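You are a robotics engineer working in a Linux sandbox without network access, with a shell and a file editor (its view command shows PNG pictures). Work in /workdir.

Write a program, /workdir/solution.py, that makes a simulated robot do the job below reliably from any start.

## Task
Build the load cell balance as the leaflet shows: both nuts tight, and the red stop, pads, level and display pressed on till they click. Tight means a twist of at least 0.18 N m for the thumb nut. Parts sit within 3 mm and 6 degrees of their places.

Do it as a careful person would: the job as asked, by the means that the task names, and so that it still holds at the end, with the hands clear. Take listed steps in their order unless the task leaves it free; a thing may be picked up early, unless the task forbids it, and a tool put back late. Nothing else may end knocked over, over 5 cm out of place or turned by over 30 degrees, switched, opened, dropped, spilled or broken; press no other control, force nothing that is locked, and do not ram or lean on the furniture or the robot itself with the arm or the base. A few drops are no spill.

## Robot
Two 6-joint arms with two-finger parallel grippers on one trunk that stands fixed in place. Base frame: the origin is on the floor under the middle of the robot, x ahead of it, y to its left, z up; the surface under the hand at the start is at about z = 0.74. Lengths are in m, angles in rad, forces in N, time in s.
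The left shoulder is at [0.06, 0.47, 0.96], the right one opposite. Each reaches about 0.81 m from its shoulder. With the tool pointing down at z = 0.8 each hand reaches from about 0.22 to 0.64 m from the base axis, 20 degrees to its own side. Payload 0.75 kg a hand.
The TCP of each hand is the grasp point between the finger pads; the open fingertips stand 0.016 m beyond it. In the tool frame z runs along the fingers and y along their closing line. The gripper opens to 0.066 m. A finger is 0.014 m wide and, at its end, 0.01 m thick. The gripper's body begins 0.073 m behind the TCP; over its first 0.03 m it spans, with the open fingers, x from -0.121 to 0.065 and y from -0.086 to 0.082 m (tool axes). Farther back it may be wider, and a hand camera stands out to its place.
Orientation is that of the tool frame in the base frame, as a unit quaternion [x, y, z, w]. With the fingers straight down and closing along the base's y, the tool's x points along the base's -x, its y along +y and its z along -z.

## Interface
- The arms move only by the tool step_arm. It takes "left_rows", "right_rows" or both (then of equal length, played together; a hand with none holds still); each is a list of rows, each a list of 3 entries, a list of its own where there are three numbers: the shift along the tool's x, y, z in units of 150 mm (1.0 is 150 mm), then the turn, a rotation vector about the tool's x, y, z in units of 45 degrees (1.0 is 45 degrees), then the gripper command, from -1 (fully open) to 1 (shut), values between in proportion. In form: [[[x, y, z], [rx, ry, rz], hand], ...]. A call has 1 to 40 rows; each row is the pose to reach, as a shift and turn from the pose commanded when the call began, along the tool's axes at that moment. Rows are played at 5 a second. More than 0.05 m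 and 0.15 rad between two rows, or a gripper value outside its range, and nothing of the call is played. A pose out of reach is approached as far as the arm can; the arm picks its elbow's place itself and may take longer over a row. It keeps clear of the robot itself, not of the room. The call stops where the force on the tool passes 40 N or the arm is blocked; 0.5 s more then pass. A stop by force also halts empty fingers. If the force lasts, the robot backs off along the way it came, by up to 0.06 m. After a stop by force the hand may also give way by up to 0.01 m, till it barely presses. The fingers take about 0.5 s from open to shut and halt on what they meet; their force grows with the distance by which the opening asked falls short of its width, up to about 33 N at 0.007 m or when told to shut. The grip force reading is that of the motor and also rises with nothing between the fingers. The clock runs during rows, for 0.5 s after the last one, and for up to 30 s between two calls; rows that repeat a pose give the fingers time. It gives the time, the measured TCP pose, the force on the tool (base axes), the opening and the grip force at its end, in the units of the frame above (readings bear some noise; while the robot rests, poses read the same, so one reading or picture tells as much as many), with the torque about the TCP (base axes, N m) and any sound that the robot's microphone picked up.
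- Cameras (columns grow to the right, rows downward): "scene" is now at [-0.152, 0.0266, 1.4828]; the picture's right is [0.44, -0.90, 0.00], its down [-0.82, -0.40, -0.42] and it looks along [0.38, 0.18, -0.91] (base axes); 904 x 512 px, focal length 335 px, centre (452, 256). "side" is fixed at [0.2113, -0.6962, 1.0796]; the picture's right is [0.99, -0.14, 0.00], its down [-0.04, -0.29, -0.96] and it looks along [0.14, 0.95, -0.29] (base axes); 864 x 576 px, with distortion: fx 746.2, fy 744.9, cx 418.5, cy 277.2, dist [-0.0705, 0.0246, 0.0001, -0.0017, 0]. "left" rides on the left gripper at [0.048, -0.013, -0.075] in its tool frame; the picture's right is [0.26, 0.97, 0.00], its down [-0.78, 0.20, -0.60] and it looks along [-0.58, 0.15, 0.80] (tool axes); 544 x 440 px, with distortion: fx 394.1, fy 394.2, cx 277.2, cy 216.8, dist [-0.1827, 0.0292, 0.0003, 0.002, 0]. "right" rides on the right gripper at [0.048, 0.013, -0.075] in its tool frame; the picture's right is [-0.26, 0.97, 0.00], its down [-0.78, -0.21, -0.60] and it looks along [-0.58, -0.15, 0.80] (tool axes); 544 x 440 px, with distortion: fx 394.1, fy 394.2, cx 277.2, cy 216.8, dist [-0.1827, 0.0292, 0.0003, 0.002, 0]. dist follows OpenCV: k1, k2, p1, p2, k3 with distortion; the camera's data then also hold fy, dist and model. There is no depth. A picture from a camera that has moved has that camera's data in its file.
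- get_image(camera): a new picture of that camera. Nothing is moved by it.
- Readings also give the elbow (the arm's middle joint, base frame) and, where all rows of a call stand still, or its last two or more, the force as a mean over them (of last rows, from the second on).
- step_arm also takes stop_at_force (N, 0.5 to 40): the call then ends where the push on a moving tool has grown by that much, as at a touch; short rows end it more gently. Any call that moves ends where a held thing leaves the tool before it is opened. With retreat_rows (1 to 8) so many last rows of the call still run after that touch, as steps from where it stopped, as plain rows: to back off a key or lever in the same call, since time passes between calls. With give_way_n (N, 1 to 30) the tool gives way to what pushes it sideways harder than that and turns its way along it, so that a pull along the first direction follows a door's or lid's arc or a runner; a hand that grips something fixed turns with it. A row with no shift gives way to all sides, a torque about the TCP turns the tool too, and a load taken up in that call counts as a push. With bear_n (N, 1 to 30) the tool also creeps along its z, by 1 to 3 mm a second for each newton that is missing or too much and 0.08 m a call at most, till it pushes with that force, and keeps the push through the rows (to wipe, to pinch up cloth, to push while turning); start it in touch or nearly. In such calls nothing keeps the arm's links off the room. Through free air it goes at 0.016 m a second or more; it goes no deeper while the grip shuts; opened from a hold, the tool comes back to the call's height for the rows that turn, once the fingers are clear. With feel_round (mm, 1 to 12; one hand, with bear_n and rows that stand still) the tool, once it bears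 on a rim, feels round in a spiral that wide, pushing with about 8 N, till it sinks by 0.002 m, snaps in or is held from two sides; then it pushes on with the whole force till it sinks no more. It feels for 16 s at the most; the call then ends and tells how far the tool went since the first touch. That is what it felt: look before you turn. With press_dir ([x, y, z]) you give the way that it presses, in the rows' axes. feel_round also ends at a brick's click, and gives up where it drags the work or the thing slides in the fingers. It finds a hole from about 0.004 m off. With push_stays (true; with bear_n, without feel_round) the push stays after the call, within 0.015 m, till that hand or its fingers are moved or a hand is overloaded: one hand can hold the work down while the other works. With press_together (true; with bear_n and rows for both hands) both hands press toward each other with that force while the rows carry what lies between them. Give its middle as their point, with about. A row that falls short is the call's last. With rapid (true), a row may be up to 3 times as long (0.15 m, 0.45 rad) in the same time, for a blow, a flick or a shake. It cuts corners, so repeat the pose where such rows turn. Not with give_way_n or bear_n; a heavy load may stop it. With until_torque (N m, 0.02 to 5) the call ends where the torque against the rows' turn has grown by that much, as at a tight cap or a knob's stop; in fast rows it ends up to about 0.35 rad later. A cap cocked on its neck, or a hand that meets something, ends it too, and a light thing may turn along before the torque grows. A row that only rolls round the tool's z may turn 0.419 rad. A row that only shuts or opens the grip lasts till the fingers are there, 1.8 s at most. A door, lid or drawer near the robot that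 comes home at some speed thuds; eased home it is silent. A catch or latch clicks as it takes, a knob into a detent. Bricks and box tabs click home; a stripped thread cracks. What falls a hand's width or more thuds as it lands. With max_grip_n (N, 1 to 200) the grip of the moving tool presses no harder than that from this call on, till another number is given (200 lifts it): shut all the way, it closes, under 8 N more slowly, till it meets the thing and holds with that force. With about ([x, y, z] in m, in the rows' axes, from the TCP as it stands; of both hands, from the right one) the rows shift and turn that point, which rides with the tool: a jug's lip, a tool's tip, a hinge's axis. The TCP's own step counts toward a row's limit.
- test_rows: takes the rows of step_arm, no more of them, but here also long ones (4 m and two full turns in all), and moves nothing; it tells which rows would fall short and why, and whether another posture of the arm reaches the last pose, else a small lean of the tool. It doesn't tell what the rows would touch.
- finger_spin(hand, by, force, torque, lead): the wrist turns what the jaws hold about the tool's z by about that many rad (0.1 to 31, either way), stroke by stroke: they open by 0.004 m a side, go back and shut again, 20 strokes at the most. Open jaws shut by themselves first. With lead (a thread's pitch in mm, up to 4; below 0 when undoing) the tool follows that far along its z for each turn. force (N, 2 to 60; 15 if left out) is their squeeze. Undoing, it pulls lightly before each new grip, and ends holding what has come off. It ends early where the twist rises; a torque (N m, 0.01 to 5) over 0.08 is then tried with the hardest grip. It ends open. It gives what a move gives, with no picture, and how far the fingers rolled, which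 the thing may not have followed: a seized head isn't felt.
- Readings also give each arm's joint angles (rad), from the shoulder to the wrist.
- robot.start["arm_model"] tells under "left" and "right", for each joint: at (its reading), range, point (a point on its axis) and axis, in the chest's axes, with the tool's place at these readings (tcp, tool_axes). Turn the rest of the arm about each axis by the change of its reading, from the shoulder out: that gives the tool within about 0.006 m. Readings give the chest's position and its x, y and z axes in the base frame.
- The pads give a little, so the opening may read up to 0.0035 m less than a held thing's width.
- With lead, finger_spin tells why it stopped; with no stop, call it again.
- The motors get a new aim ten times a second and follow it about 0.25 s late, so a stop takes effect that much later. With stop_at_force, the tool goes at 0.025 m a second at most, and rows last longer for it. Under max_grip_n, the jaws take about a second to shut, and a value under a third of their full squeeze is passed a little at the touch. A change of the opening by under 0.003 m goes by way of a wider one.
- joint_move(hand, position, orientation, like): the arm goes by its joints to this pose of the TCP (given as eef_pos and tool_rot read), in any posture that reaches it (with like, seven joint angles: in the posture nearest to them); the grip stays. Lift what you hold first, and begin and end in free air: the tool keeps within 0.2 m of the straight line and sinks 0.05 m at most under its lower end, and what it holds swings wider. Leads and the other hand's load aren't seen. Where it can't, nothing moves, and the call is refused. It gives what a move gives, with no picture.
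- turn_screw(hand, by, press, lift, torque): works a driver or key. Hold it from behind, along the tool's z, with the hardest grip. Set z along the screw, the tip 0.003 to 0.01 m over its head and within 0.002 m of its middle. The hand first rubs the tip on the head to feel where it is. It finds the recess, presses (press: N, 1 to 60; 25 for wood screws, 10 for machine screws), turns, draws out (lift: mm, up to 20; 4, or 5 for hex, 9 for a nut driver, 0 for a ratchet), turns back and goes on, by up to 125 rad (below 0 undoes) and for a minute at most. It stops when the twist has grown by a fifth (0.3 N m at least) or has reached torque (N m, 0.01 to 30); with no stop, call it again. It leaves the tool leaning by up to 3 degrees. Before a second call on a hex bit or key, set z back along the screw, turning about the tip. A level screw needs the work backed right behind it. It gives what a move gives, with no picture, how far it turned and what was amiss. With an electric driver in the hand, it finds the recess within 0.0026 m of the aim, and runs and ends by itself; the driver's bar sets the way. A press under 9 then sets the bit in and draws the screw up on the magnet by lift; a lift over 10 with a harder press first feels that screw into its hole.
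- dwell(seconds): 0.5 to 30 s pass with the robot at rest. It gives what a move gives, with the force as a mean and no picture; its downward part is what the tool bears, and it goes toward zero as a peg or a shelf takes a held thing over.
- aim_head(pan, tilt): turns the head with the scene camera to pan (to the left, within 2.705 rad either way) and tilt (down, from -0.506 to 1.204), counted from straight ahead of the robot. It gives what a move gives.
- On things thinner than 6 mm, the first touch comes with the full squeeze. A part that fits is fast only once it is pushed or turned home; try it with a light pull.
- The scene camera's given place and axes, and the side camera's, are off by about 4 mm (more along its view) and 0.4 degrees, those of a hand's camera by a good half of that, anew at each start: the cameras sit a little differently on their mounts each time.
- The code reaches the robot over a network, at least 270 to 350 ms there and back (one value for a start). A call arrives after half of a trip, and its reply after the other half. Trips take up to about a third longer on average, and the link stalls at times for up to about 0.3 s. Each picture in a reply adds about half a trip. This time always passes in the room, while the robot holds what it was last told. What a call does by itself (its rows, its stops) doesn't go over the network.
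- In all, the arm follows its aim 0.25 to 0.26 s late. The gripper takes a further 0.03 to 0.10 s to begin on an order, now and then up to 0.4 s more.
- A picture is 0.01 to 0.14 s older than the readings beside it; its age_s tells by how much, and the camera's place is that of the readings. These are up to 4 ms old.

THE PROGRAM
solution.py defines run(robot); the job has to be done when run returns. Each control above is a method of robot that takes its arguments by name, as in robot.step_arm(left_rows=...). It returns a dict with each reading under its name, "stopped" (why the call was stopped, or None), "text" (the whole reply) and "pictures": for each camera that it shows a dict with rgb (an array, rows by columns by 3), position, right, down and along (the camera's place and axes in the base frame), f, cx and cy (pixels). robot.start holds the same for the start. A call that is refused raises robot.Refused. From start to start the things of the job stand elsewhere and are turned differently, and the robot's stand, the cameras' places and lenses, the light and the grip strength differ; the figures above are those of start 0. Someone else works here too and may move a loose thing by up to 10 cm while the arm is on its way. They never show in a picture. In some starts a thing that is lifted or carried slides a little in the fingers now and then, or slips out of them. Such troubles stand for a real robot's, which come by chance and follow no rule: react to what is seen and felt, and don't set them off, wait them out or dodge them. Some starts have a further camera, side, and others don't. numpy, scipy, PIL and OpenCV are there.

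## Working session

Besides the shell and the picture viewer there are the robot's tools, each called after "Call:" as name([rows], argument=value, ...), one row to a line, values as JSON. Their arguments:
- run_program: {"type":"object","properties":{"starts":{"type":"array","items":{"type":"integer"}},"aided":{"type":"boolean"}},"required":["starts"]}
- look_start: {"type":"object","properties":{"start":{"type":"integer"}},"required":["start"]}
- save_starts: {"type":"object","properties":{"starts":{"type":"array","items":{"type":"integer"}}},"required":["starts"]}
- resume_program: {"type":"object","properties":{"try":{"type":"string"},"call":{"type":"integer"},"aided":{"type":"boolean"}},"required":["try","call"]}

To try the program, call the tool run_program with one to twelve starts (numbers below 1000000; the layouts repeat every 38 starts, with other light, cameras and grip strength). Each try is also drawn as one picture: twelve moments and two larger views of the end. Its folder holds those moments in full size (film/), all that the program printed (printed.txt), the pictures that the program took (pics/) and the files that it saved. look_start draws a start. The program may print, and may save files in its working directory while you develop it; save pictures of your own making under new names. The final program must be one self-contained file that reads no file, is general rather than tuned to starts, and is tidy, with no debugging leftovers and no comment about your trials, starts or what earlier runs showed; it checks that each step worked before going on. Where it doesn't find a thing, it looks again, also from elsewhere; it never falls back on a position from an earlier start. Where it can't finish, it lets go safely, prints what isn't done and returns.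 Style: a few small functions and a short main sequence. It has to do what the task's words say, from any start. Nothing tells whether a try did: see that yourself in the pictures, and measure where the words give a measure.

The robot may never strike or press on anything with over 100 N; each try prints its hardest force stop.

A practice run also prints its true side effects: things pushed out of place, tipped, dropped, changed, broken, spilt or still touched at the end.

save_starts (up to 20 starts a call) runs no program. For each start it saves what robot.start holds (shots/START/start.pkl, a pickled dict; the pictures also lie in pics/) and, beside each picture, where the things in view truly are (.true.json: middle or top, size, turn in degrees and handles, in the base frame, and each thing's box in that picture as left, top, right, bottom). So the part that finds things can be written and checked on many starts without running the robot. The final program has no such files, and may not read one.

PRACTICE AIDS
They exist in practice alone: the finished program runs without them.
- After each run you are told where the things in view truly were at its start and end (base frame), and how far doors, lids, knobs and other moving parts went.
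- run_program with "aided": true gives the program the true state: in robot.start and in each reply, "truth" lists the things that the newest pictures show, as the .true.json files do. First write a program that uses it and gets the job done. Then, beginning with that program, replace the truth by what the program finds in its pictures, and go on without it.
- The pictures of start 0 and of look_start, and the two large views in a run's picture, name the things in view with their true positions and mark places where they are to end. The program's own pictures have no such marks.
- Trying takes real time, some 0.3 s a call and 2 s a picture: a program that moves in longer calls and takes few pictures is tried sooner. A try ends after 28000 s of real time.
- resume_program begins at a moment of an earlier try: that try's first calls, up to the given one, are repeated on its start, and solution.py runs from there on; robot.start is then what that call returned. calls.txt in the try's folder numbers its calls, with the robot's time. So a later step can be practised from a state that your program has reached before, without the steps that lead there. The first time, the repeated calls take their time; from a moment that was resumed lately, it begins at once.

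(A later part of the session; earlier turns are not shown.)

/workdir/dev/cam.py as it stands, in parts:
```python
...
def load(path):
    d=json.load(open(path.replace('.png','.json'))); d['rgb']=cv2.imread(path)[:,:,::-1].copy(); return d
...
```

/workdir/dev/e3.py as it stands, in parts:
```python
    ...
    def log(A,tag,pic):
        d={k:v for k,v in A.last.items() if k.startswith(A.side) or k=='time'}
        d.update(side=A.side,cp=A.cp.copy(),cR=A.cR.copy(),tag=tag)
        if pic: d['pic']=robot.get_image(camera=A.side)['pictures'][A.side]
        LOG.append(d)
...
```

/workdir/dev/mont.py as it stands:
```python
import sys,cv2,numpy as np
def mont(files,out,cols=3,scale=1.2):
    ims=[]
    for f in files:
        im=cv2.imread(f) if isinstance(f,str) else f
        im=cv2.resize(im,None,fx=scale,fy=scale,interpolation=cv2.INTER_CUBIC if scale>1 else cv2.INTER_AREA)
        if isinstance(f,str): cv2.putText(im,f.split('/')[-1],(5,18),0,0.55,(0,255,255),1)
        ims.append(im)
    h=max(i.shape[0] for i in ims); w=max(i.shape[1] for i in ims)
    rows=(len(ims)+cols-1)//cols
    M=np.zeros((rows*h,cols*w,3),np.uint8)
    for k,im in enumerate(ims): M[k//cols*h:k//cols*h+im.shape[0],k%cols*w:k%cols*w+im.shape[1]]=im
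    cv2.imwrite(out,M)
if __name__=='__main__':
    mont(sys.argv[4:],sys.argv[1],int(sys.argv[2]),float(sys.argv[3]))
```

View /tmp/a.png

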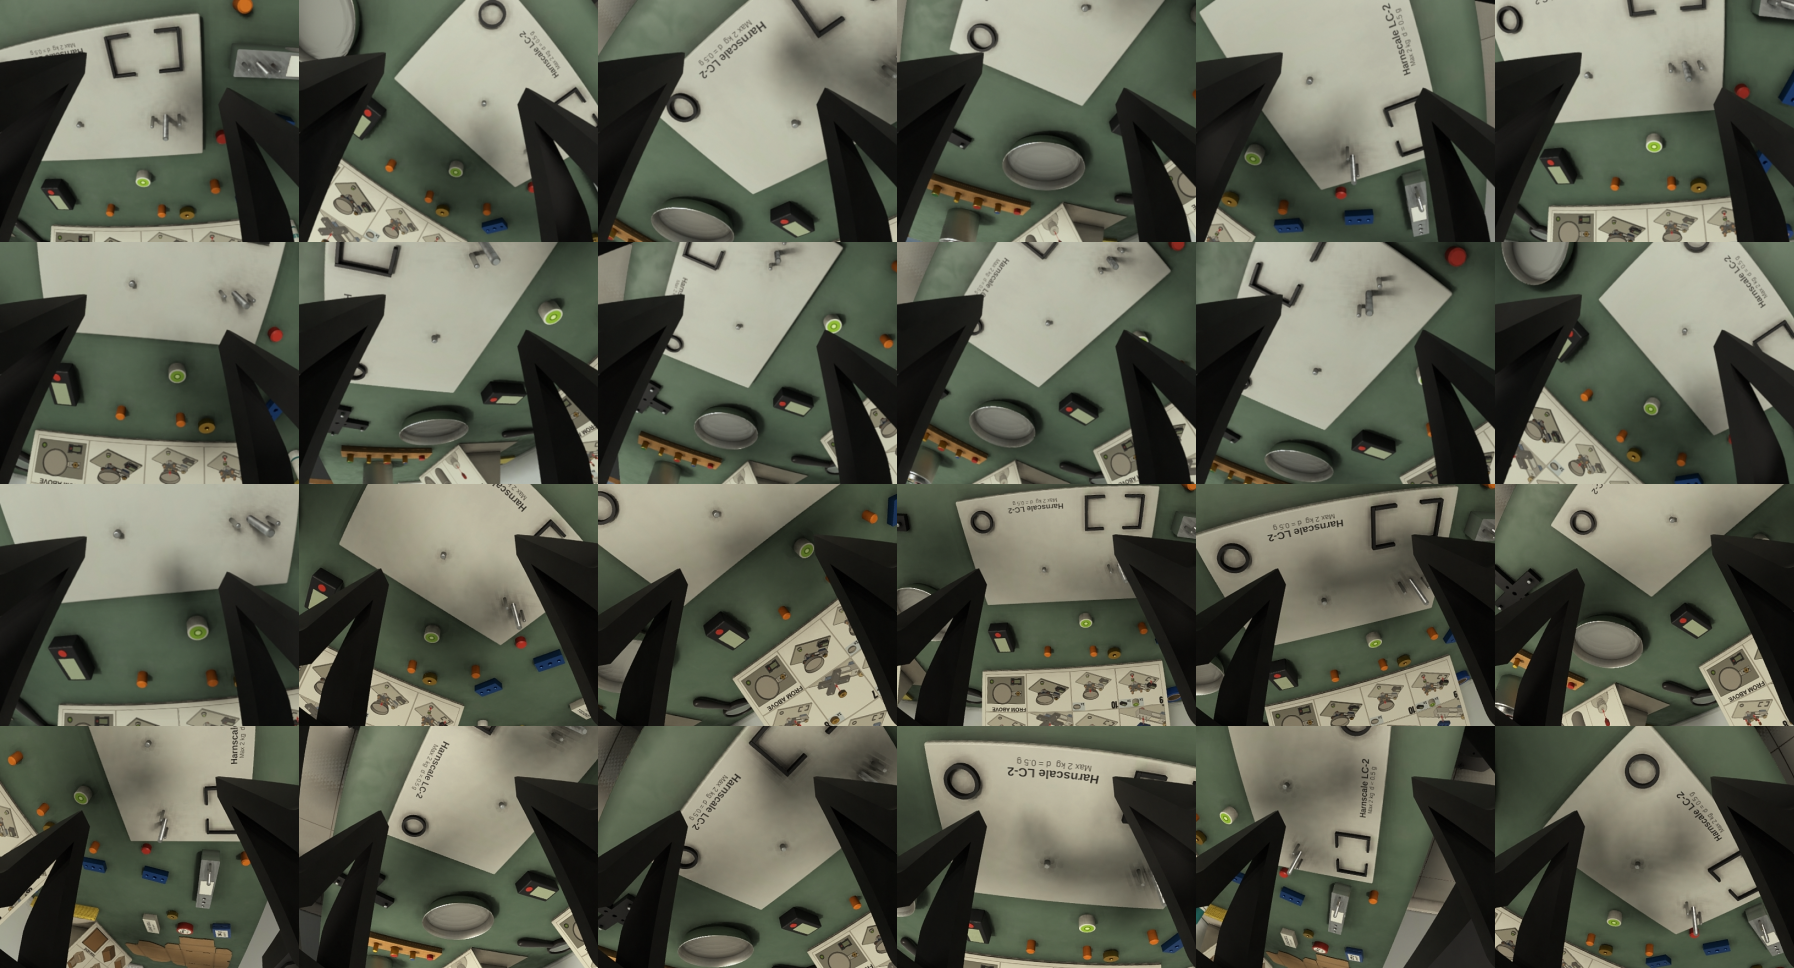

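View /tmp/b.png

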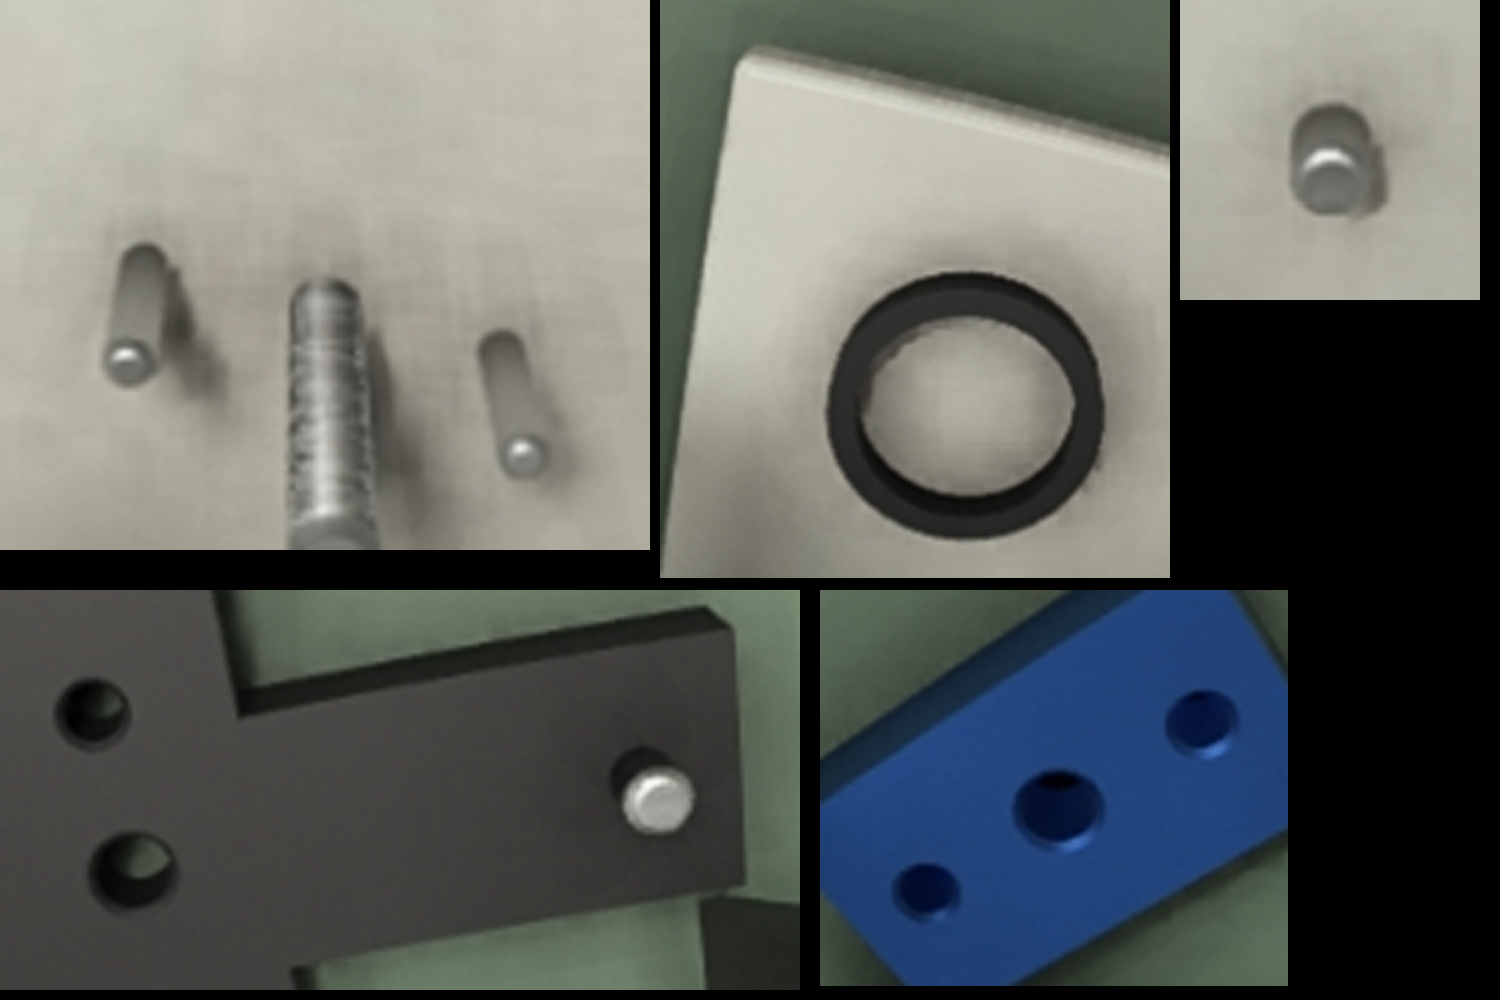

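```bash
cd /workdir; cat > dev/fit0.py <<'E'
import numpy as np, cv2
from scipy.spatial.transform import Rotation as Rot
np.set_printoptions(precision=4,suppress=True,linewidth=220)
def rotm(v): return cv2.Rodrigues(np.asarray(v,float))[0]
def rotv(R): return Rot.from_matrix(R).as_rotvec()
def frame(R=np.eye(3),p=(0,0,0)):
    T=np.eye(4); T[:3,:3]=R; T[:3,3]=p; return T
inv=np.linalg.inv
def nudge(x): return frame(rotm(x[3:]),x[:3])
def twist(T): return np.r_[T[:3,3],rotv(T[:3,:3])]
def apply(T,P): return np.asarray(P)@T[:3,:3].T+T[:3,3]
class View:
    def __init__(s,pic):
        s.rgb=pic['rgb']; s.img=cv2.GaussianBlur(s.rgb.astype(np.float32),(0,0),0.7)
        s.f=np.array([pic['f'],pic.get('fy',pic['f'])]); s.c=np.array([pic['cx'],pic['cy']]); s.d=np.array(pic.get('dist',np.zeros(5)),float)
        s.T=frame(Rot.from_matrix(np.array([pic['right'],pic['down'],pic['along']]).T).as_matrix(),pic['position'])
        s.free=np.ones(s.rgb.shape[:2],np.uint8)
    def pix(s,X):
        z=np.maximum(X[...,2],1e-3); x,y=X[...,0]/z,X[...,1]/z; r=np.minimum(x*x+y*y,2.0); k1,k2,p1,p2,k3=s.d
        g=1+r*(k1+r*(k2+r*k3))
        return np.stack([x*g+2*p1*x*y+p2*(r+2*x*x),y*g+p1*(r+2*y*y)+2*p2*x*y],-1)*s.f+s.c
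    def rays(s,uv):
        K=np.array([[s.f[0],0,s.c[0]],[0,s.f[1],s.c[1]],[0,0,1]])
        n=cv2.undistortPoints(np.asarray(uv,float).reshape(-1,1,2),K,s.d).reshape(-1,2)
        return np.c_[n,np.ones(len(n))]
def sample(img,uv,border=cv2.BORDER_REPLICATE,interp=cv2.INTER_LINEAR):
    uv=uv.astype(np.float32); return cv2.remap(img,uv[...,0],uv[...,1],interp,borderMode=border)
def darkmask(v):
    g=v.img.max(2)<52
    g=cv2.morphologyEx(g.astype(np.uint8),cv2.MORPH_OPEN,np.ones((13,13),np.uint8))
    n,lab=cv2.connectedComponents(g); ids=[i for i in set(lab[-1,:])|set(lab[200:,0])|set(lab[200:,-1]) if i]
    v.free=1-cv2.dilate(np.isin(lab,ids).astype(np.uint8),np.ones((13,13),np.uint8))
# edges: rows of point(3) tangent(3) outward(3) colour weights(3)
def seg(a,b,step,trim=0.0008):
    a,b=np.array(a,float),np.array(b,float); L=np.linalg.norm(b-a); t=(b-a)/L
    n=step if isinstance(step,int) else max(2,int(L/step))
    return a+np.linspace(trim,L-trim,n)[:,None]*t, np.tile([t[1],-t[0]],(n,1))
def poly(pts,step):
    S=[seg(pts[i],pts[(i+1)%len(pts)],step[i] if isinstance(step,list) else step) for i in range(len(pts))]
    return np.vstack([s[0] for s in S]),np.vstack([s[1] for s in S])
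def circ(c,r,n,sign=1):
    a=np.arange(n)*2*np.pi/n; u=np.c_[np.cos(a),np.sin(a)]; return np.array(c)+r*u,u*sign
def rect(w,h,c=(0,0)): return np.array([(-w,-h),(w,-h),(w,h),(-w,h)])/2+c
def rows(P,T,N,w): return np.c_[P,T,N,np.tile(w,(len(P),1))]
def flat(out,z,w):
    p,n=out; z=np.broadcast_to(z,len(p)); o=np.zeros(len(p))
    return rows(np.c_[p,z],np.c_[-n[:,1],n[:,0],o],np.c_[n,o],w)
def facing(out,eye): return ((eye[:2]-out[0])*out[1]).sum(1)>0
def prism(out,z0,z1,eye,w): return flat(out,np.where(facing(out,eye),z0,z1),w)
def flanks(c,r,z0,z1,eye,w,n=5):
    d=eye[:2]-c; a=np.arctan2(d[1],d[0]); b=np.arccos(min(1,r/np.linalg.norm(d))); E=[]
    for t in (a-b,a+b):
        u=np.array([np.cos(t),np.sin(t),0]); P=np.c_[np.tile(c+r*u[:2],(n,1)),np.linspace(z0,z1,n+2)[1:-1]]
        E.append(rows(P,np.tile([0,0,1],(n,1)),np.tile(u,(n,1)),w))
    return np.vstack(E)
def cyl(c,r,z0,z1,eye,w,n=24,m=5): c=np.array(c,float); return np.vstack([prism(circ(c,r,n),z0,z1,eye,w),flanks(c,r,z0,z1,eye,w,m)])
BRIGHT=np.array([.5,.2,.3]); DARK=-np.ones(3)/3
def project(v,E,T):
    X=apply(T,E[:,:3]); uv=v.pix(X)
    t=v.pix(X+1e-4*E[:,3:6]@T[:3,:3].T)-uv; o=v.pix(X+1e-4*E[:,6:9]@T[:3,:3].T)-uv
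    n=np.c_[t[:,1],-t[:,0]]; n/=np.linalg.norm(n,axis=1)[:,None]+1e-12; n*=np.where((n*o).sum(1)<0,-1,1)[:,None]
    ok=(X[:,2]>0.02)&(sample(v.free,uv[None],cv2.BORDER_CONSTANT,cv2.INTER_NEAREST)[0]>0)&(uv>2).all(1)&(uv<np.array(v.rgb.shape[1::-1])-3).all(1)
    return uv,n,ok
def search(v,E,uv,n,reach):
    s=np.arange(-reach-2,reach+2.1,0.5); pts=uv[:,None]+s[None,:,None]*n[:,None]
    rgb=sample(v.img,pts); f=(rgb*E[:,None,9:12]).sum(2)
    g=(f[:,:-4]-f[:,4:]); s=s[2:-2]
    lum=rgb.mean(2); lum=(lum[:,:-4]+lum[:,4:])/2+25
    free=sample(v.free,pts,cv2.BORDER_CONSTANT,cv2.INTER_NEAREST)[:,2:-2]>0
    peak=(g[:,1:-1]>=g[:,:-2])&(g[:,1:-1]>g[:,2:])&free[:,1:-1]
    sc=np.where(peak,np.minimum(g/lum,0.5)[:,1:-1]*np.exp(-0.5*(s[1:-1]/reach)**2),0)
    k=sc.argmax(1)+1; i=np.arange(len(k)); a,b,c=g[i,k-1],g[i,k],g[i,k+1]
    off=s[k]+0.25*(a-c)/np.minimum(a-2*b+c,-1e-6)
    return off,np.where(sc.max(1)>0,(g/lum)[i,k],0)
def jac(v,P,n,T):
    u0=v.pix(apply(T,P)); return np.stack([((v.pix(apply(T@nudge(e*1e-5),P))-u0)*n).sum(1)/1e-5 for e in np.eye(6)],1)
def fit(v,model,T,T0,info,reaches=(16,10,6,3,2),weak=0.05):
    for reach in reaches:
        E=model(inv(T)[:3,3]); uv,n,ok=project(v,E,T)
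        if ok.sum()<8: return T,0,None
        idx=np.where(ok)[0]
        E,uv,n=E[ok],uv[ok],n[ok]; off,st=search(v,E,uv,n,reach); tgt=uv+off[:,None]*n
        w0=np.clip((st-weak)/0.1,0,1); J=jac(v,E[:,:3],n,T)
        for k in range(5):
            r=((tgt-v.pix(apply(T,E[:,:3])))*n).sum(1); c=max(0.5,reach*0.6**(k+1)); w=w0/(1+(r/c)**2)**2
            H=(J.T*w)@J/max(c,1)**2; b=(J.T*w)@r/max(c,1)**2
            T=T@nudge(np.linalg.solve(H+info,b-info@twist(inv(T0)@T)))
    r=((tgt-v.pix(apply(T,E[:,:3])))*n).sum(1)
    return T,np.mean((abs(r)<1)&(w0>0.2)),dict(idx=idx,tgt=tgt,n=n,r=r,w=w0,H=H)
def coarse(v,model,T,span=56,turns=(-.08,-.04,0,.04,.08),top=3):
    """shift and turn in the picture"""
    sm=cv2.GaussianBlur(np.log(v.img+20),(0,0),3.0); gx=cv2.Sobel(sm,-1,1,0)/8; gy=cv2.Sobel(sm,-1,0,1)/8
    G=np.dstack([gx,gy])*v.free[:,:,None]; pad=span+200; G=np.pad(G,((pad,pad),(pad,pad),(0,0)))
    sh=np.arange(-span,span+1,4); out=[]
    for a in turns:
        Ta=nudge(np.r_[0,0,0,0,0,a])@T; E=model(inv(Ta)[:3,3]); uv,n,_=project(v,E,Ta)
        ok=(uv>-span).all(1)&(uv<np.array(v.rgb.shape[1::-1])+span).all(1)
        S=np.zeros((len(sh),len(sh)))
        for u,m,w in zip(np.round(uv[ok]).astype(int)+pad,n[ok],E[ok,9:12]):
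            S+=np.clip(G[u[1]-span:u[1]+span+1:4,u[0]-span:u[0]+span+1:4]@-np.r_[m[0]*w,m[1]*w],-0.02,0.07)
        j,i=np.unravel_index(S.argmax(),S.shape)
        out.append((S.max(),nudge(np.r_[0,0,0,-sh[j]/v.f[1],sh[i]/v.f[0],0]*1.05)@Ta))
    return [t for s,t in sorted(out,key=lambda o:-o[0])[:top]]
def draw(v,model,T,scale=2,res=None):
    im=cv2.resize(v.rgb[:,:,::-1],None,fx=scale,fy=scale,interpolation=cv2.INTER_CUBIC)
    E=model(inv(T)[:3,3]); uv,n,ok=project(v,E,T)
    for u,o in zip(uv,ok):
        if abs(u).max()<2000: cv2.circle(im,tuple(np.round(((u+.5)*scale-.5)*16).astype(int)),20,(255,0,255) if o else (255,128,0),-1,cv2.LINE_AA,4)
    return im
E
cat > dev/ba_base.py <<'E'
import sys,pickle; sys.path.insert(0,'/workdir/dev')
from fit0 import *
from mont import mont
G=dict(th=8.,px=85.,py=125.,bx=-54.,by=70.,bw=21.5,bl=35.5,bt=3.,bh=5.,bg=11.5,rx=-55.,ry=-95.,ro=15.,ri=11.6,rh=5.,sx=22.,sy=84.,sr=3.,sh=48.,pd=15.,pr=2.,ph=19.,gx=22.,gy=-24.,gr=3.,gh=7.,ew=0.)
def base_model(G):
    g={k:v/1000 for k,v in G.items()}
    def m(eye):
        E=[prism(poly(rect(2*g['px'],2*g['py']),[35,50,35,50]),-g['th'],0,eye,BRIGHT)]
        for s in (1,-1):
            w,l,t,gp=g['bw'],g['bl'],g['bt'],g['bg']
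            pts=np.array([(w,gp),(w,l),(-w,l),(-w,gp),(-w+t,gp),(-w+t,l-t),(w-t,l-t),(w-t,gp)])*s+(g['bx'],g['by'])
            E.append(prism(poly(pts,[8,14,8,2,7,12,7,2]),0,g['bh'],eye,DARK))
        E.append(prism(circ((g['rx'],g['ry']),g['ro'],32),0,g['rh'],eye,DARK))
        E.append(prism(circ((g['rx'],g['ry']),g['ri'],24,-1),0,g['rh'],eye,DARK))
        E.append(cyl((g['sx'],g['sy']),g['sr'],0,g['sh'],eye,DARK,12,8))
        for s in (1,-1): E.append(cyl((g['sx'],g['sy']+s*g['pd']),g['pr'],0,g['ph'],eye,DARK,10,3))
        E.append(cyl((g['gx'],g['gy']),g['gr'],0,g['gh'],eye,DARK,16,2))
        return np.vstack(E)
    return m
if __name__=='__main__':
    LOG,am,tr=pickle.load(open('runs/006_start14/log.pkl','rb'))
    B=frame(np.eye(3),(.365,.03,.748)); V=[]
    info=np.diag(1/np.array([.03,.03,.02,.1,.1,.1])**2)
    for d in LOG:
        if 'pic' not in d: continue
        v=View(d['pic']); darkmask(v); T0=inv(v.T)@B; m=base_model(G)
        c=[fit(v,m,T,T0,info) for T in coarse(v,m,T0,top=5)]
        T,q,res=max(c,key=lambda r:r[1]*len(r[2]['r']) if r[2] else 0); V.append([v,T,T0,q,res,d])
        print(d['side'],round(q,2),twist(B@inv(T)@inv(v.T))[3:]*57.3,((B@inv(T))[:3,3]-v.T[:3,3])*1000)
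    keys=[k for k in G if k not in('px','py','ew')]
    for it in range(4):
        m=base_model(G); A=np.eye(len(keys))*0.3; b=np.zeros(len(keys))
        for e in V:
            v,T,T0,q,res,d=e
            T,q,res=fit(v,m,T,T0,info,(5,3,3) if it<2 else (2,2)); e[1],e[3],e[4]=T,q,res
            if q<0.4: continue
            eye=inv(T)[:3,3]; P=m(eye)[res['idx'],:3]; u0=v.pix(apply(T,P))
            Jg=np.stack([((v.pix(apply(T,base_model({**G,k:G[k]+1e-3})(eye)[res['idx'],:3]))-u0)*res['n']).sum(1)/1e-3 for k in keys],1)
            Jg[abs(Jg)>20]=0
            J=jac(v,P,res['n'],T); w=res['w']/(1+(res['r']/(1.5 if it<2 else .7))**2)**2
            Hi=inv((J.T*w)@J+info); C=(Jg.T*w)@J
            A+=(Jg.T*w)@Jg-C@Hi@C.T; b+=(Jg.T*w)@res['r']-C@Hi@((J.T*w)@res['r'])
        for k,x in zip(keys,np.linalg.solve(A,b)): G[k]+=x
        print({k:round(float(v),2) for k,v in G.items()},np.mean([e[3] for e in V]))
    print(np.round([e[3] for e in V],2))
    pickle.dump((G,[(e[1],e[3],e[4]['H'],e[0].T) for e in V]),open('dev/ba14.pkl','wb'))
    mont([draw(V[i][0],base_model(G),V[i][1]) for i in (0,7,31,37)],'/tmp/a.png',2,0.85)
E
time python3 dev/ba_base.py
```

```text
left 0.66 [-2.5074  3.9286  3.8797] [ 3.0703 -0.222   1.0787]
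left 0.78 [-2.5448  3.3333  1.1831] [ 4.4881  6.7187 -2.4845]
left 0.7 [-2.4838  3.6132  3.3707] [ 1.5877  1.7294 -4.8765]
left 0.71 [-2.5866  3.5814  2.1959] [ 0.4282  3.29   -5.5483]
left 0.66 [-2.3678  3.7411  2.4952] [ 7.4107  4.7274 -2.3975]
left 0.61 [-3.2096  2.9322  3.0384] [ 0.9477  3.1381 -3.2322]
left 0.77 [-3.0865  3.1666  2.3066] [ 3.2127  3.8458 -1.9726]
left 0.7 [-2.3224  3.1794  4.3491] [-0.0354  5.053  -6.3609]
left 0.76 [-3.2124  3.4371  2.5787] [-0.2134  2.6723 -4.9347]
left 0.71 [-2.8054  3.3031  2.677 ] [-1.2463  0.5013 -4.5059]
left 0.73 [-2.8449  3.3606  3.838 ] [ 0.4813  1.4656 -4.6101]
left 0.84 [-2.7494  3.2778  2.7289] [ 7.9472  5.2323 -0.4155]
left 0.68 [-2.6744  3.5315  3.125 ] [-2.1556  2.8051 -6.7861]
left 0.8 [-2.8225  3.3631  2.7998] [ 8.5893  5.3011 -0.449 ]
left 0.72 [-1.9458  3.812   1.6279] [ 6.3973  6.2065 -4.7044]
left 0.69 [-2.6899  3.6264  2.602 ] [ 5.1814  3.9195 -1.8747]
left 0.69 [-2.7614  3.386   2.1457] [ 3.8935  3.1181 -2.2634]
left 0.75 [-2.2167  3.285   3.056 ] [-1.8419  2.2121 -7.6701]
left 0.69 [-3.3319  3.1541  2.8462] [ 5.6539  7.3362 -1.0232]
left 0.6 [-2.3403  2.9247  3.7711] [ 5.1407  2.307  -1.9277]
left 0.71 [-2.7949  3.1181  3.3439] [ 1.0038  1.4834 -3.3198]
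left 0.6 [0.1788 2.1723 3.8145] [ 5.2934 -2.3877 -3.8241]
left 0.76 [-3.6489  3.3613  2.7645] [ 4.0371  4.5283 -1.3254]
left 0.72 [-3.62    2.7055  2.5899] [ 2.3062  5.2605 -3.1424]
left 0.72 [-3.5946  3.4847  2.8375] [ 4.5719  4.6381 -0.9162]
left 0.72 [-3.5866  2.7335  2.4763] [ 2.6673  5.1107 -2.8888]
left 0.77 [-3.6641  3.1264  3.0168] [ 3.5481  4.7775 -2.2913]
left 0.73 [-3.8257  3.2297  2.653 ] [ 3.9162  4.9733 -1.4121]
left 0.72 [-3.4863  2.9535  2.6873] [ 3.0192  4.6305 -2.935 ]
right 0.79 [-2.2159 -2.9857  2.707 ] [-2.3684  1.6982 -5.6859]
right 0.79 [-3.3252 -3.6144  2.5177] [ -6.7538   3.37   -10.1909]
right 0.73 [-2.4159 -3.3836  1.8408] [-4.0103  3.8711 -8.4456]
right 0.69 [-2.208  -3.2538  3.2384] [-5.0367  0.512  -7.7591]
right 0.84 [-3.3286 -1.6794  1.6884] [ 2.7995  7.7436 -6.0857]
right 0.8 [-1.958  -2.9519  2.998 ] [-2.1582  0.1288 -3.6348]
right 0.69 [-2.9548 -2.597   2.2164] [-2.0129  5.5947 -7.8048]
right 0.64 [-2.3822 -2.9026  2.8261] [-3.5004  1.6142 -7.7729]
right 0.7 [-2.4079 -1.7652  2.8193] [-0.5003  4.4977 -2.4834]
right 0.81 [-2.1719 -3.0446  3.3206] [-2.4479  3.4548 -2.8832]
right 0.76 [-2.2174 -2.813   3.3536] [-1.8275  2.1667 -4.749 ]
right 0.63 [-1.416  -2.1054  3.6086] [-0.6018 -4.8072 -1.3335]
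right 0.8 [-2.8306 -2.7676  2.0295] [-2.7804  4.4848 -7.3896]
right 0.71 [-2.3585 -2.3821  3.1944] [-1.5265  2.057  -1.9111]
right 0.81 [-3.1536 -2.1825  2.6011] [-0.4209  5.7665 -5.6976]
right 1.0 [-3.066  -0.27    2.7701] [1.9127 5.5453 3.8001]
right 0.93 [-1.8059 -3.4421  3.0583] [-5.157  -2.2385 -8.3334]
right 0.78 [-3.1013 -2.6554  2.3412] [-2.1811  5.1913 -8.0236]
right 0.74 [-3.2335 -2.4665  2.4789] [-1.5348  5.3415 -7.8846]
right 0.72 [-2.4139 -3.296   2.6486] [-4.7434  1.5992 -8.3244]
right 0.81 [-2.0826 -3.2046  2.4729] [-3.4699  2.8507 -4.646 ]
right 0.78 [-2.3243 -2.9893  3.0117] [-2.2208  1.2827 -5.3787]
right 0.88 [-1.8141 -3.8964  3.3175] [-5.0815 -1.5662 -8.576 ]
right 0.88 [-1.866  -3.9831  3.2451] [-5.6588 -1.2921 -8.9475]
right 0.84 [-1.9193 -3.8724  3.3278] [-4.8273 -1.1251 -8.8262]
right 0.84 [-1.576  -3.766   3.2913] [-4.8988 -2.2923 -8.3876]
right 1.0 [-3.0599 -0.2779  2.8178] [0.6695 5.3263 4.1585]
right 0.91 [-1.9628 -3.9323  3.2518] [-5.5256 -0.9973 -8.8939]
right 0.83 [-1.8296 -4.0809  3.2836] [-5.6067 -1.5482 -9.0988]
{'th': 6.79, 'px': 85.0, 'py': 125.0, 'bx': -53.9, 'by': 70.56, 'bw': 21.76, 'bl': 35.81, 'bt': 3.18, 'bh': 4.24, 'bg': 11.91, 'rx': -54.96, 'ry': -95.26, 'ro': 14.77, 'ri': 11.43, 'rh': 4.87, 'sx': 22.37, 'sy': 83.87, 'sr': 3.0, 'sh': 47.24, 'pd': 15.11, 'pr': 1.97, 'ph': 18.9, 'gx': 22.37, 'gy': -23.36, 'gr': 3.0, 'gh': 6.19, 'ew': 0.0} 0.7527124737163792
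{'th': 6.0, 'px': 85.0, 'py': 125.0, 'bx': -53.9, 'by': 70.76, 'bw': 21.83, 'bl': 35.92, 'bt': 3.21, 'bh': 4.02, 'bg': 12.1, 'rx': -55.03, 'ry': -95.42, 'ro': 14.6, 'ri': 11.43, 'rh': 4.92, 'sx': 22.45, 'sy': 83.76, 'sr': 3.0, 'sh': 47.17, 'pd': 15.12, 'pr': 1.94, 'ph': 19.13, 'gx': 22.51, 'gy': -23.16, 'gr': 3.05, 'gh': 5.96, 'ew': 0.0} 0.8234320947801075
{'th': 6.08, 'px': 85.0, 'py': 125.0, 'bx': -53.96, 'by': 70.8, 'bw': 21.78, 'bl': 35.88, 'bt': 3.06, 'bh': 4.16, 'bg': 12.18, 'rx': -55.06, 'ry': -95.44, 'ro': 14.55, 'ri': 11.49, 'rh': 4.99, 'sx': 22.47, 'sy': 83.77, 'sr': 2.99, 'sh': 47.47, 'pd': 15.11, 'pr': 1.92, 'ph': 19.3, 'gx': 22.55, 'gy': -23.08, 'gr': 3.04, 'gh': 5.92, 'ew': 0.0} 0.837055017796006
{'th': 6.14, 'px': 85.0, 'py': 125.0, 'bx': -53.99, 'by': 70.84, 'bw': 21.76, 'bl': 35.86, 'bt': 3.0, 'bh': 4.23, 'bg': 12.2, 'rx': -55.07, 'ry': -95.45, 'ro': 14.54, 'ri': 11.51, 'rh': 5.01, 'sx': 22.5, 'sy': 83.8, 'sr': 2.99, 'sh': 47.72, 'pd': 15.1, 'pr': 1.92, 'ph': 19.35, 'gx': 22.57, 'gy': -23.04, 'gr': 3.04, 'gh': 5.92, 'ew': 0.0} 0.8369054390237456
[0.76 0.86 0.87 0.84 0.79 0.72 0.82 0.8  0.79 0.77 0.74 0.88 0.79 0.86 0.84 0.79 0.79 0.89 0.82 0.8  0.79 0.82 0.81 0.8  0.76 0.81 0.8  0.77 0.8  0.87 0.86 0.86 0.89 0.91 0.82 0.8  0.77 0.82 0.85 0.86 0.71 0.87 0.77
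 0.85 1.   0.93 0.86 0.84 0.82 0.87 0.84 0.93 0.93 0.91 0.89 1.   0.93 0.91]
real	0m41.334s
user	0m40.894s
sys	0m0.508s
```

View /tmp/a.png

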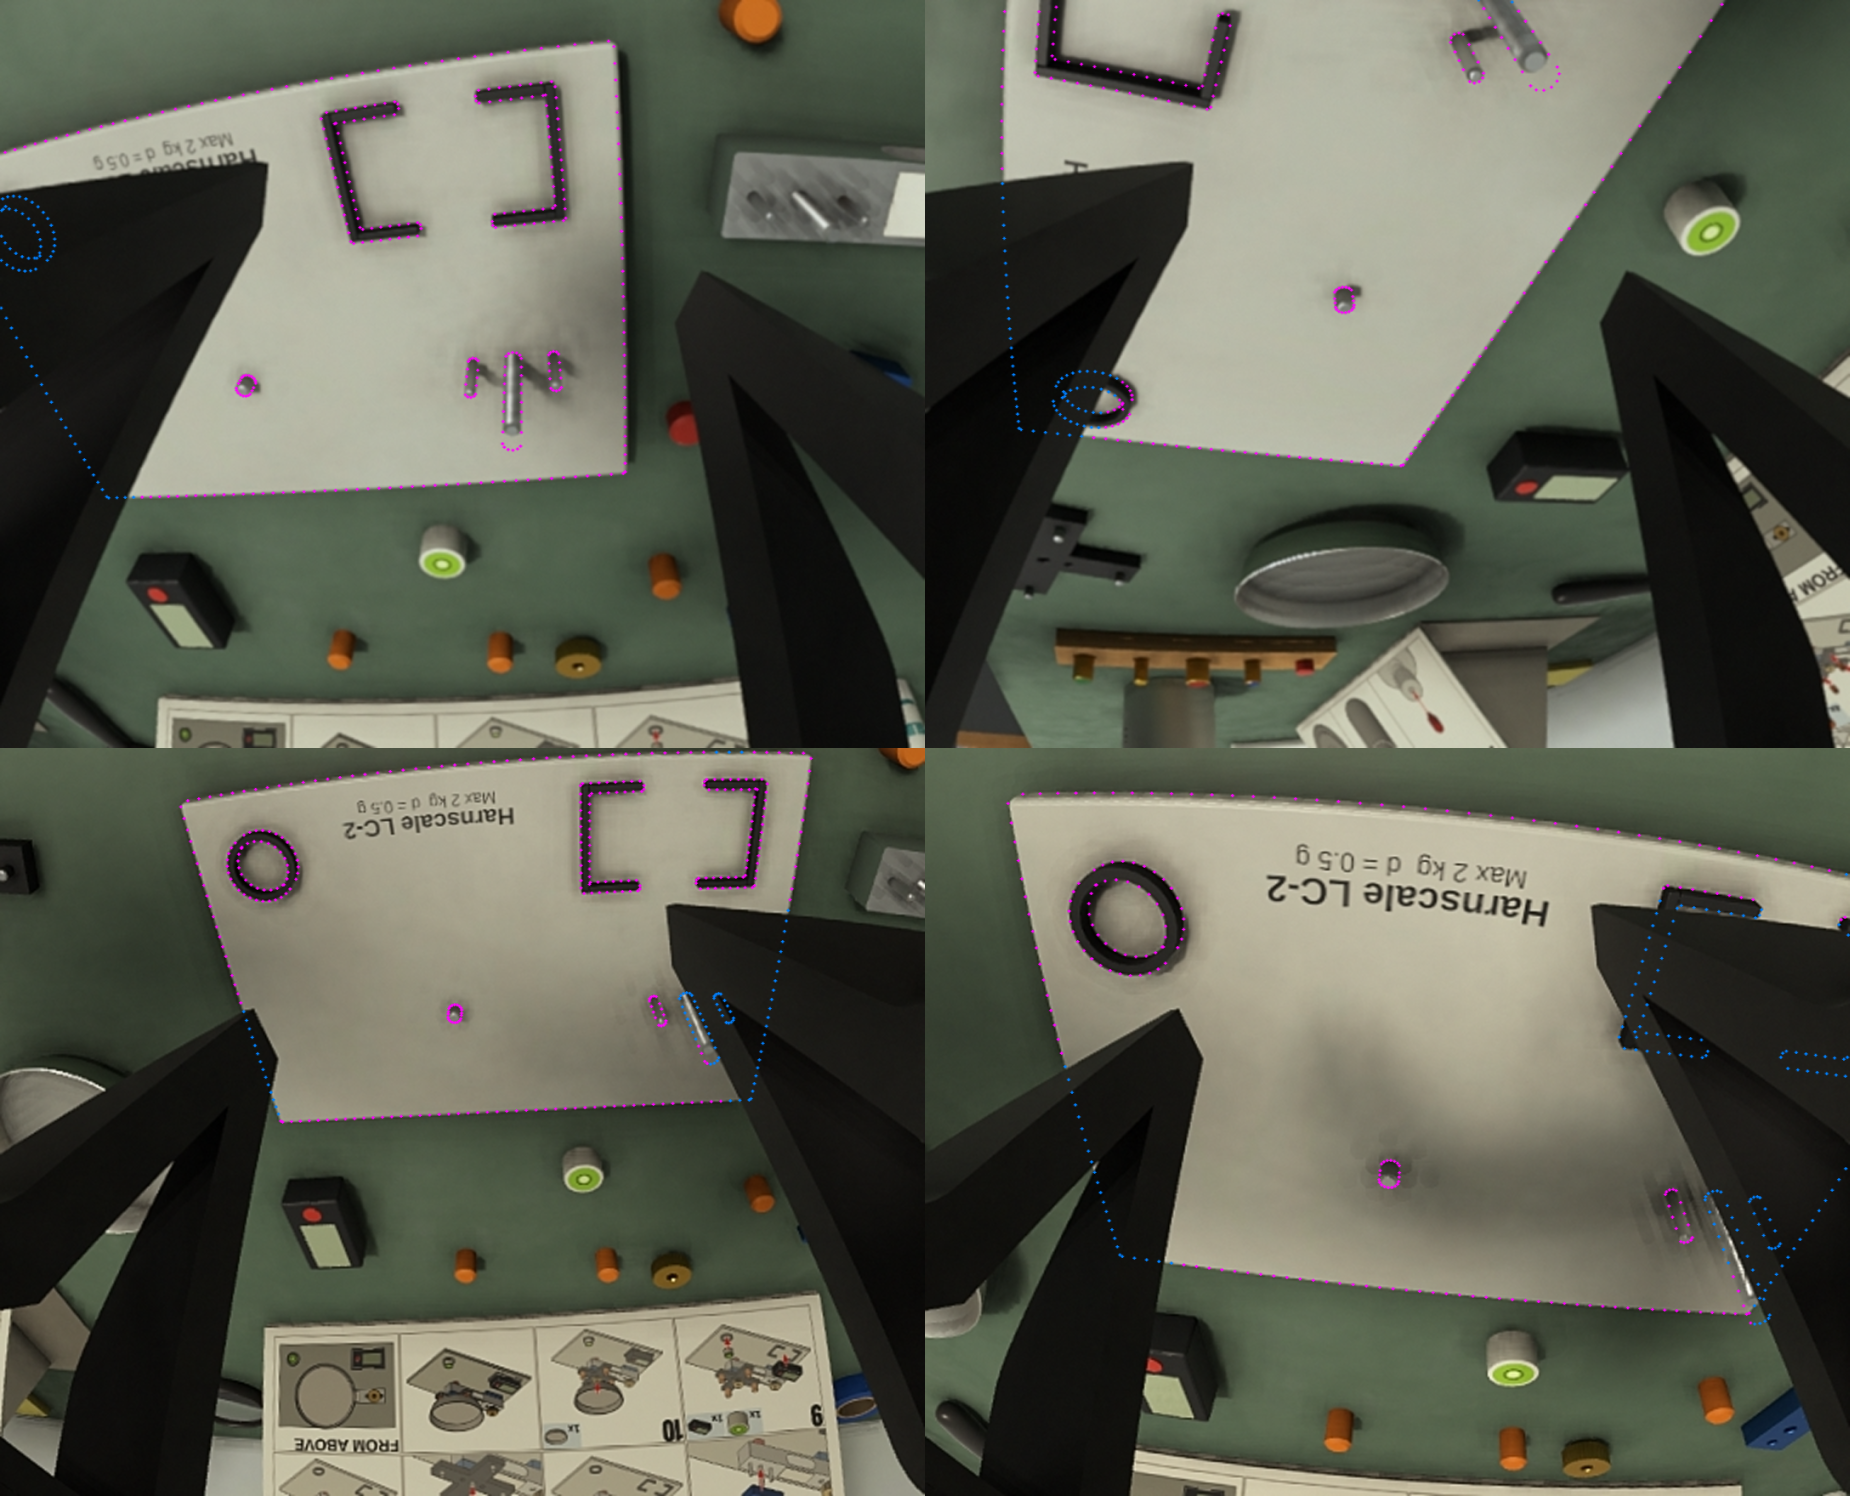

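```bash
cd /workdir; sed -i 's/^G=dict.*/G=dict(th=7.,px=85.,py=125.,bx=-54.,by=70.5,bw=21.7,bl=35.7,bt=3.,bh=7.5,bg=12.,rx=-55.,ry=-95.3,ro=14.5,ri=11.5,rh=5.,sx=22.5,sy=83.8,sr=3.,sh=43.,pd=15.,pr=2.,ph=19.,gx=22.5,gy=-23.,gr=3.,gh=6.,ew=0.)/; s/(.365,.03,.748)/(.365,.03,.752)/; s/        print(d\[.side.\],round/        if 0: print(d["side"],round/; s/range(4):/range(6):/' dev/ba_base.py; time python3 dev/ba_base.py
```

```text
{'th': 6.0, 'px': 85.0, 'py': 125.0, 'bx': -53.84, 'by': 70.85, 'bw': 21.83, 'bl': 35.86, 'bt': 3.22, 'bh': 5.33, 'bg': 12.12, 'rx': -55.04, 'ry': -95.39, 'ro': 14.53, 'ri': 11.48, 'rh': 5.03, 'sx': 22.5, 'sy': 83.8, 'sr': 3.0, 'sh': 41.27, 'pd': 15.09, 'pr': 1.95, 'ph': 19.13, 'gx': 22.57, 'gy': -23.02, 'gr': 3.07, 'gh': 5.89, 'ew': 0.0} 0.7850860445735764
{'th': 5.86, 'px': 85.0, 'py': 125.0, 'bx': -53.87, 'by': 70.9, 'bw': 21.87, 'bl': 35.95, 'bt': 3.27, 'bh': 4.2, 'bg': 12.17, 'rx': -55.07, 'ry': -95.42, 'ro': 14.53, 'ri': 11.47, 'rh': 5.03, 'sx': 22.49, 'sy': 83.78, 'sr': 3.02, 'sh': 40.9, 'pd': 15.11, 'pr': 1.95, 'ph': 19.18, 'gx': 22.57, 'gy': -23.05, 'gr': 3.08, 'gh': 5.88, 'ew': 0.0} 0.8185681416885544
{'th': 6.04, 'px': 85.0, 'py': 125.0, 'bx': -53.94, 'by': 70.88, 'bw': 21.81, 'bl': 35.91, 'bt': 3.1, 'bh': 4.2, 'bg': 12.21, 'rx': -55.06, 'ry': -95.45, 'ro': 14.54, 'ri': 11.5, 'rh': 5.0, 'sx': 22.52, 'sy': 83.82, 'sr': 3.01, 'sh': 40.88, 'pd': 15.11, 'pr': 1.94, 'ph': 19.24, 'gx': 22.58, 'gy': -23.04, 'gr': 3.06, 'gh': 5.89, 'ew': 0.0} 0.8453185428866825
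{'th': 6.13, 'px': 85.0, 'py': 125.0, 'bx': -53.98, 'by': 70.86, 'bw': 21.77, 'bl': 35.88, 'bt': 3.0, 'bh': 4.26, 'bg': 12.21, 'rx': -55.05, 'ry': -95.48, 'ro': 14.54, 'ri': 11.5, 'rh': 4.97, 'sx': 22.53, 'sy': 83.83, 'sr': 3.0, 'sh': 40.9, 'pd': 15.11, 'pr': 1.93, 'ph': 19.26, 'gx': 22.59, 'gy': -23.04, 'gr': 3.05, 'gh': 5.9, 'ew': 0.0} 0.8423977144191889
{'th': 6.18, 'px': 85.0, 'py': 125.0, 'bx': -54.0, 'by': 70.84, 'bw': 21.76, 'bl': 35.86, 'bt': 2.96, 'bh': 4.3, 'bg': 12.22, 'rx': -55.05, 'ry': -95.51, 'ro': 14.55, 'ri': 11.5, 'rh': 4.94, 'sx': 22.54, 'sy': 83.82, 'sr': 3.0, 'sh': 40.91, 'pd': 15.11, 'pr': 1.93, 'ph': 19.27, 'gx': 22.59, 'gy': -23.05, 'gr': 3.04, 'gh': 5.9, 'ew': 0.0} 0.8417576465861321
{'th': 6.2, 'px': 85.0, 'py': 125.0, 'bx': -54.01, 'by': 70.83, 'bw': 21.75, 'bl': 35.86, 'bt': 2.94, 'bh': 4.32, 'bg': 12.22, 'rx': -55.04, 'ry': -95.53, 'ro': 14.56, 'ri': 11.5, 'rh': 4.9, 'sx': 22.54, 'sy': 83.82, 'sr': 3.0, 'sh': 40.92, 'pd': 15.11, 'pr': 1.93, 'ph': 19.27, 'gx': 22.59, 'gy': -23.05, 'gr': 3.04, 'gh': 5.9, 'ew': 0.0} 0.8405091460487243
[0.74 0.85 0.86 0.63 0.8  0.72 0.85 0.84 0.8  0.77 0.8  0.89 0.81 0.87 0.82 0.79 0.81 0.89 0.83 0.81 0.8  0.81 0.84 0.83 0.8  0.84 0.85 0.8  0.84 0.89 0.85 0.86 0.92 0.91 0.81 0.8  0.75 0.83 0.86 0.78 0.71 0.88 0.78
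 0.84 1.   0.93 0.87 0.83 0.82 0.89 0.84 0.93 0.93 0.91 0.89 1.   0.93 0.91]
real	0m49.142s
user	0m48.950s
sys	0m0.431s
```

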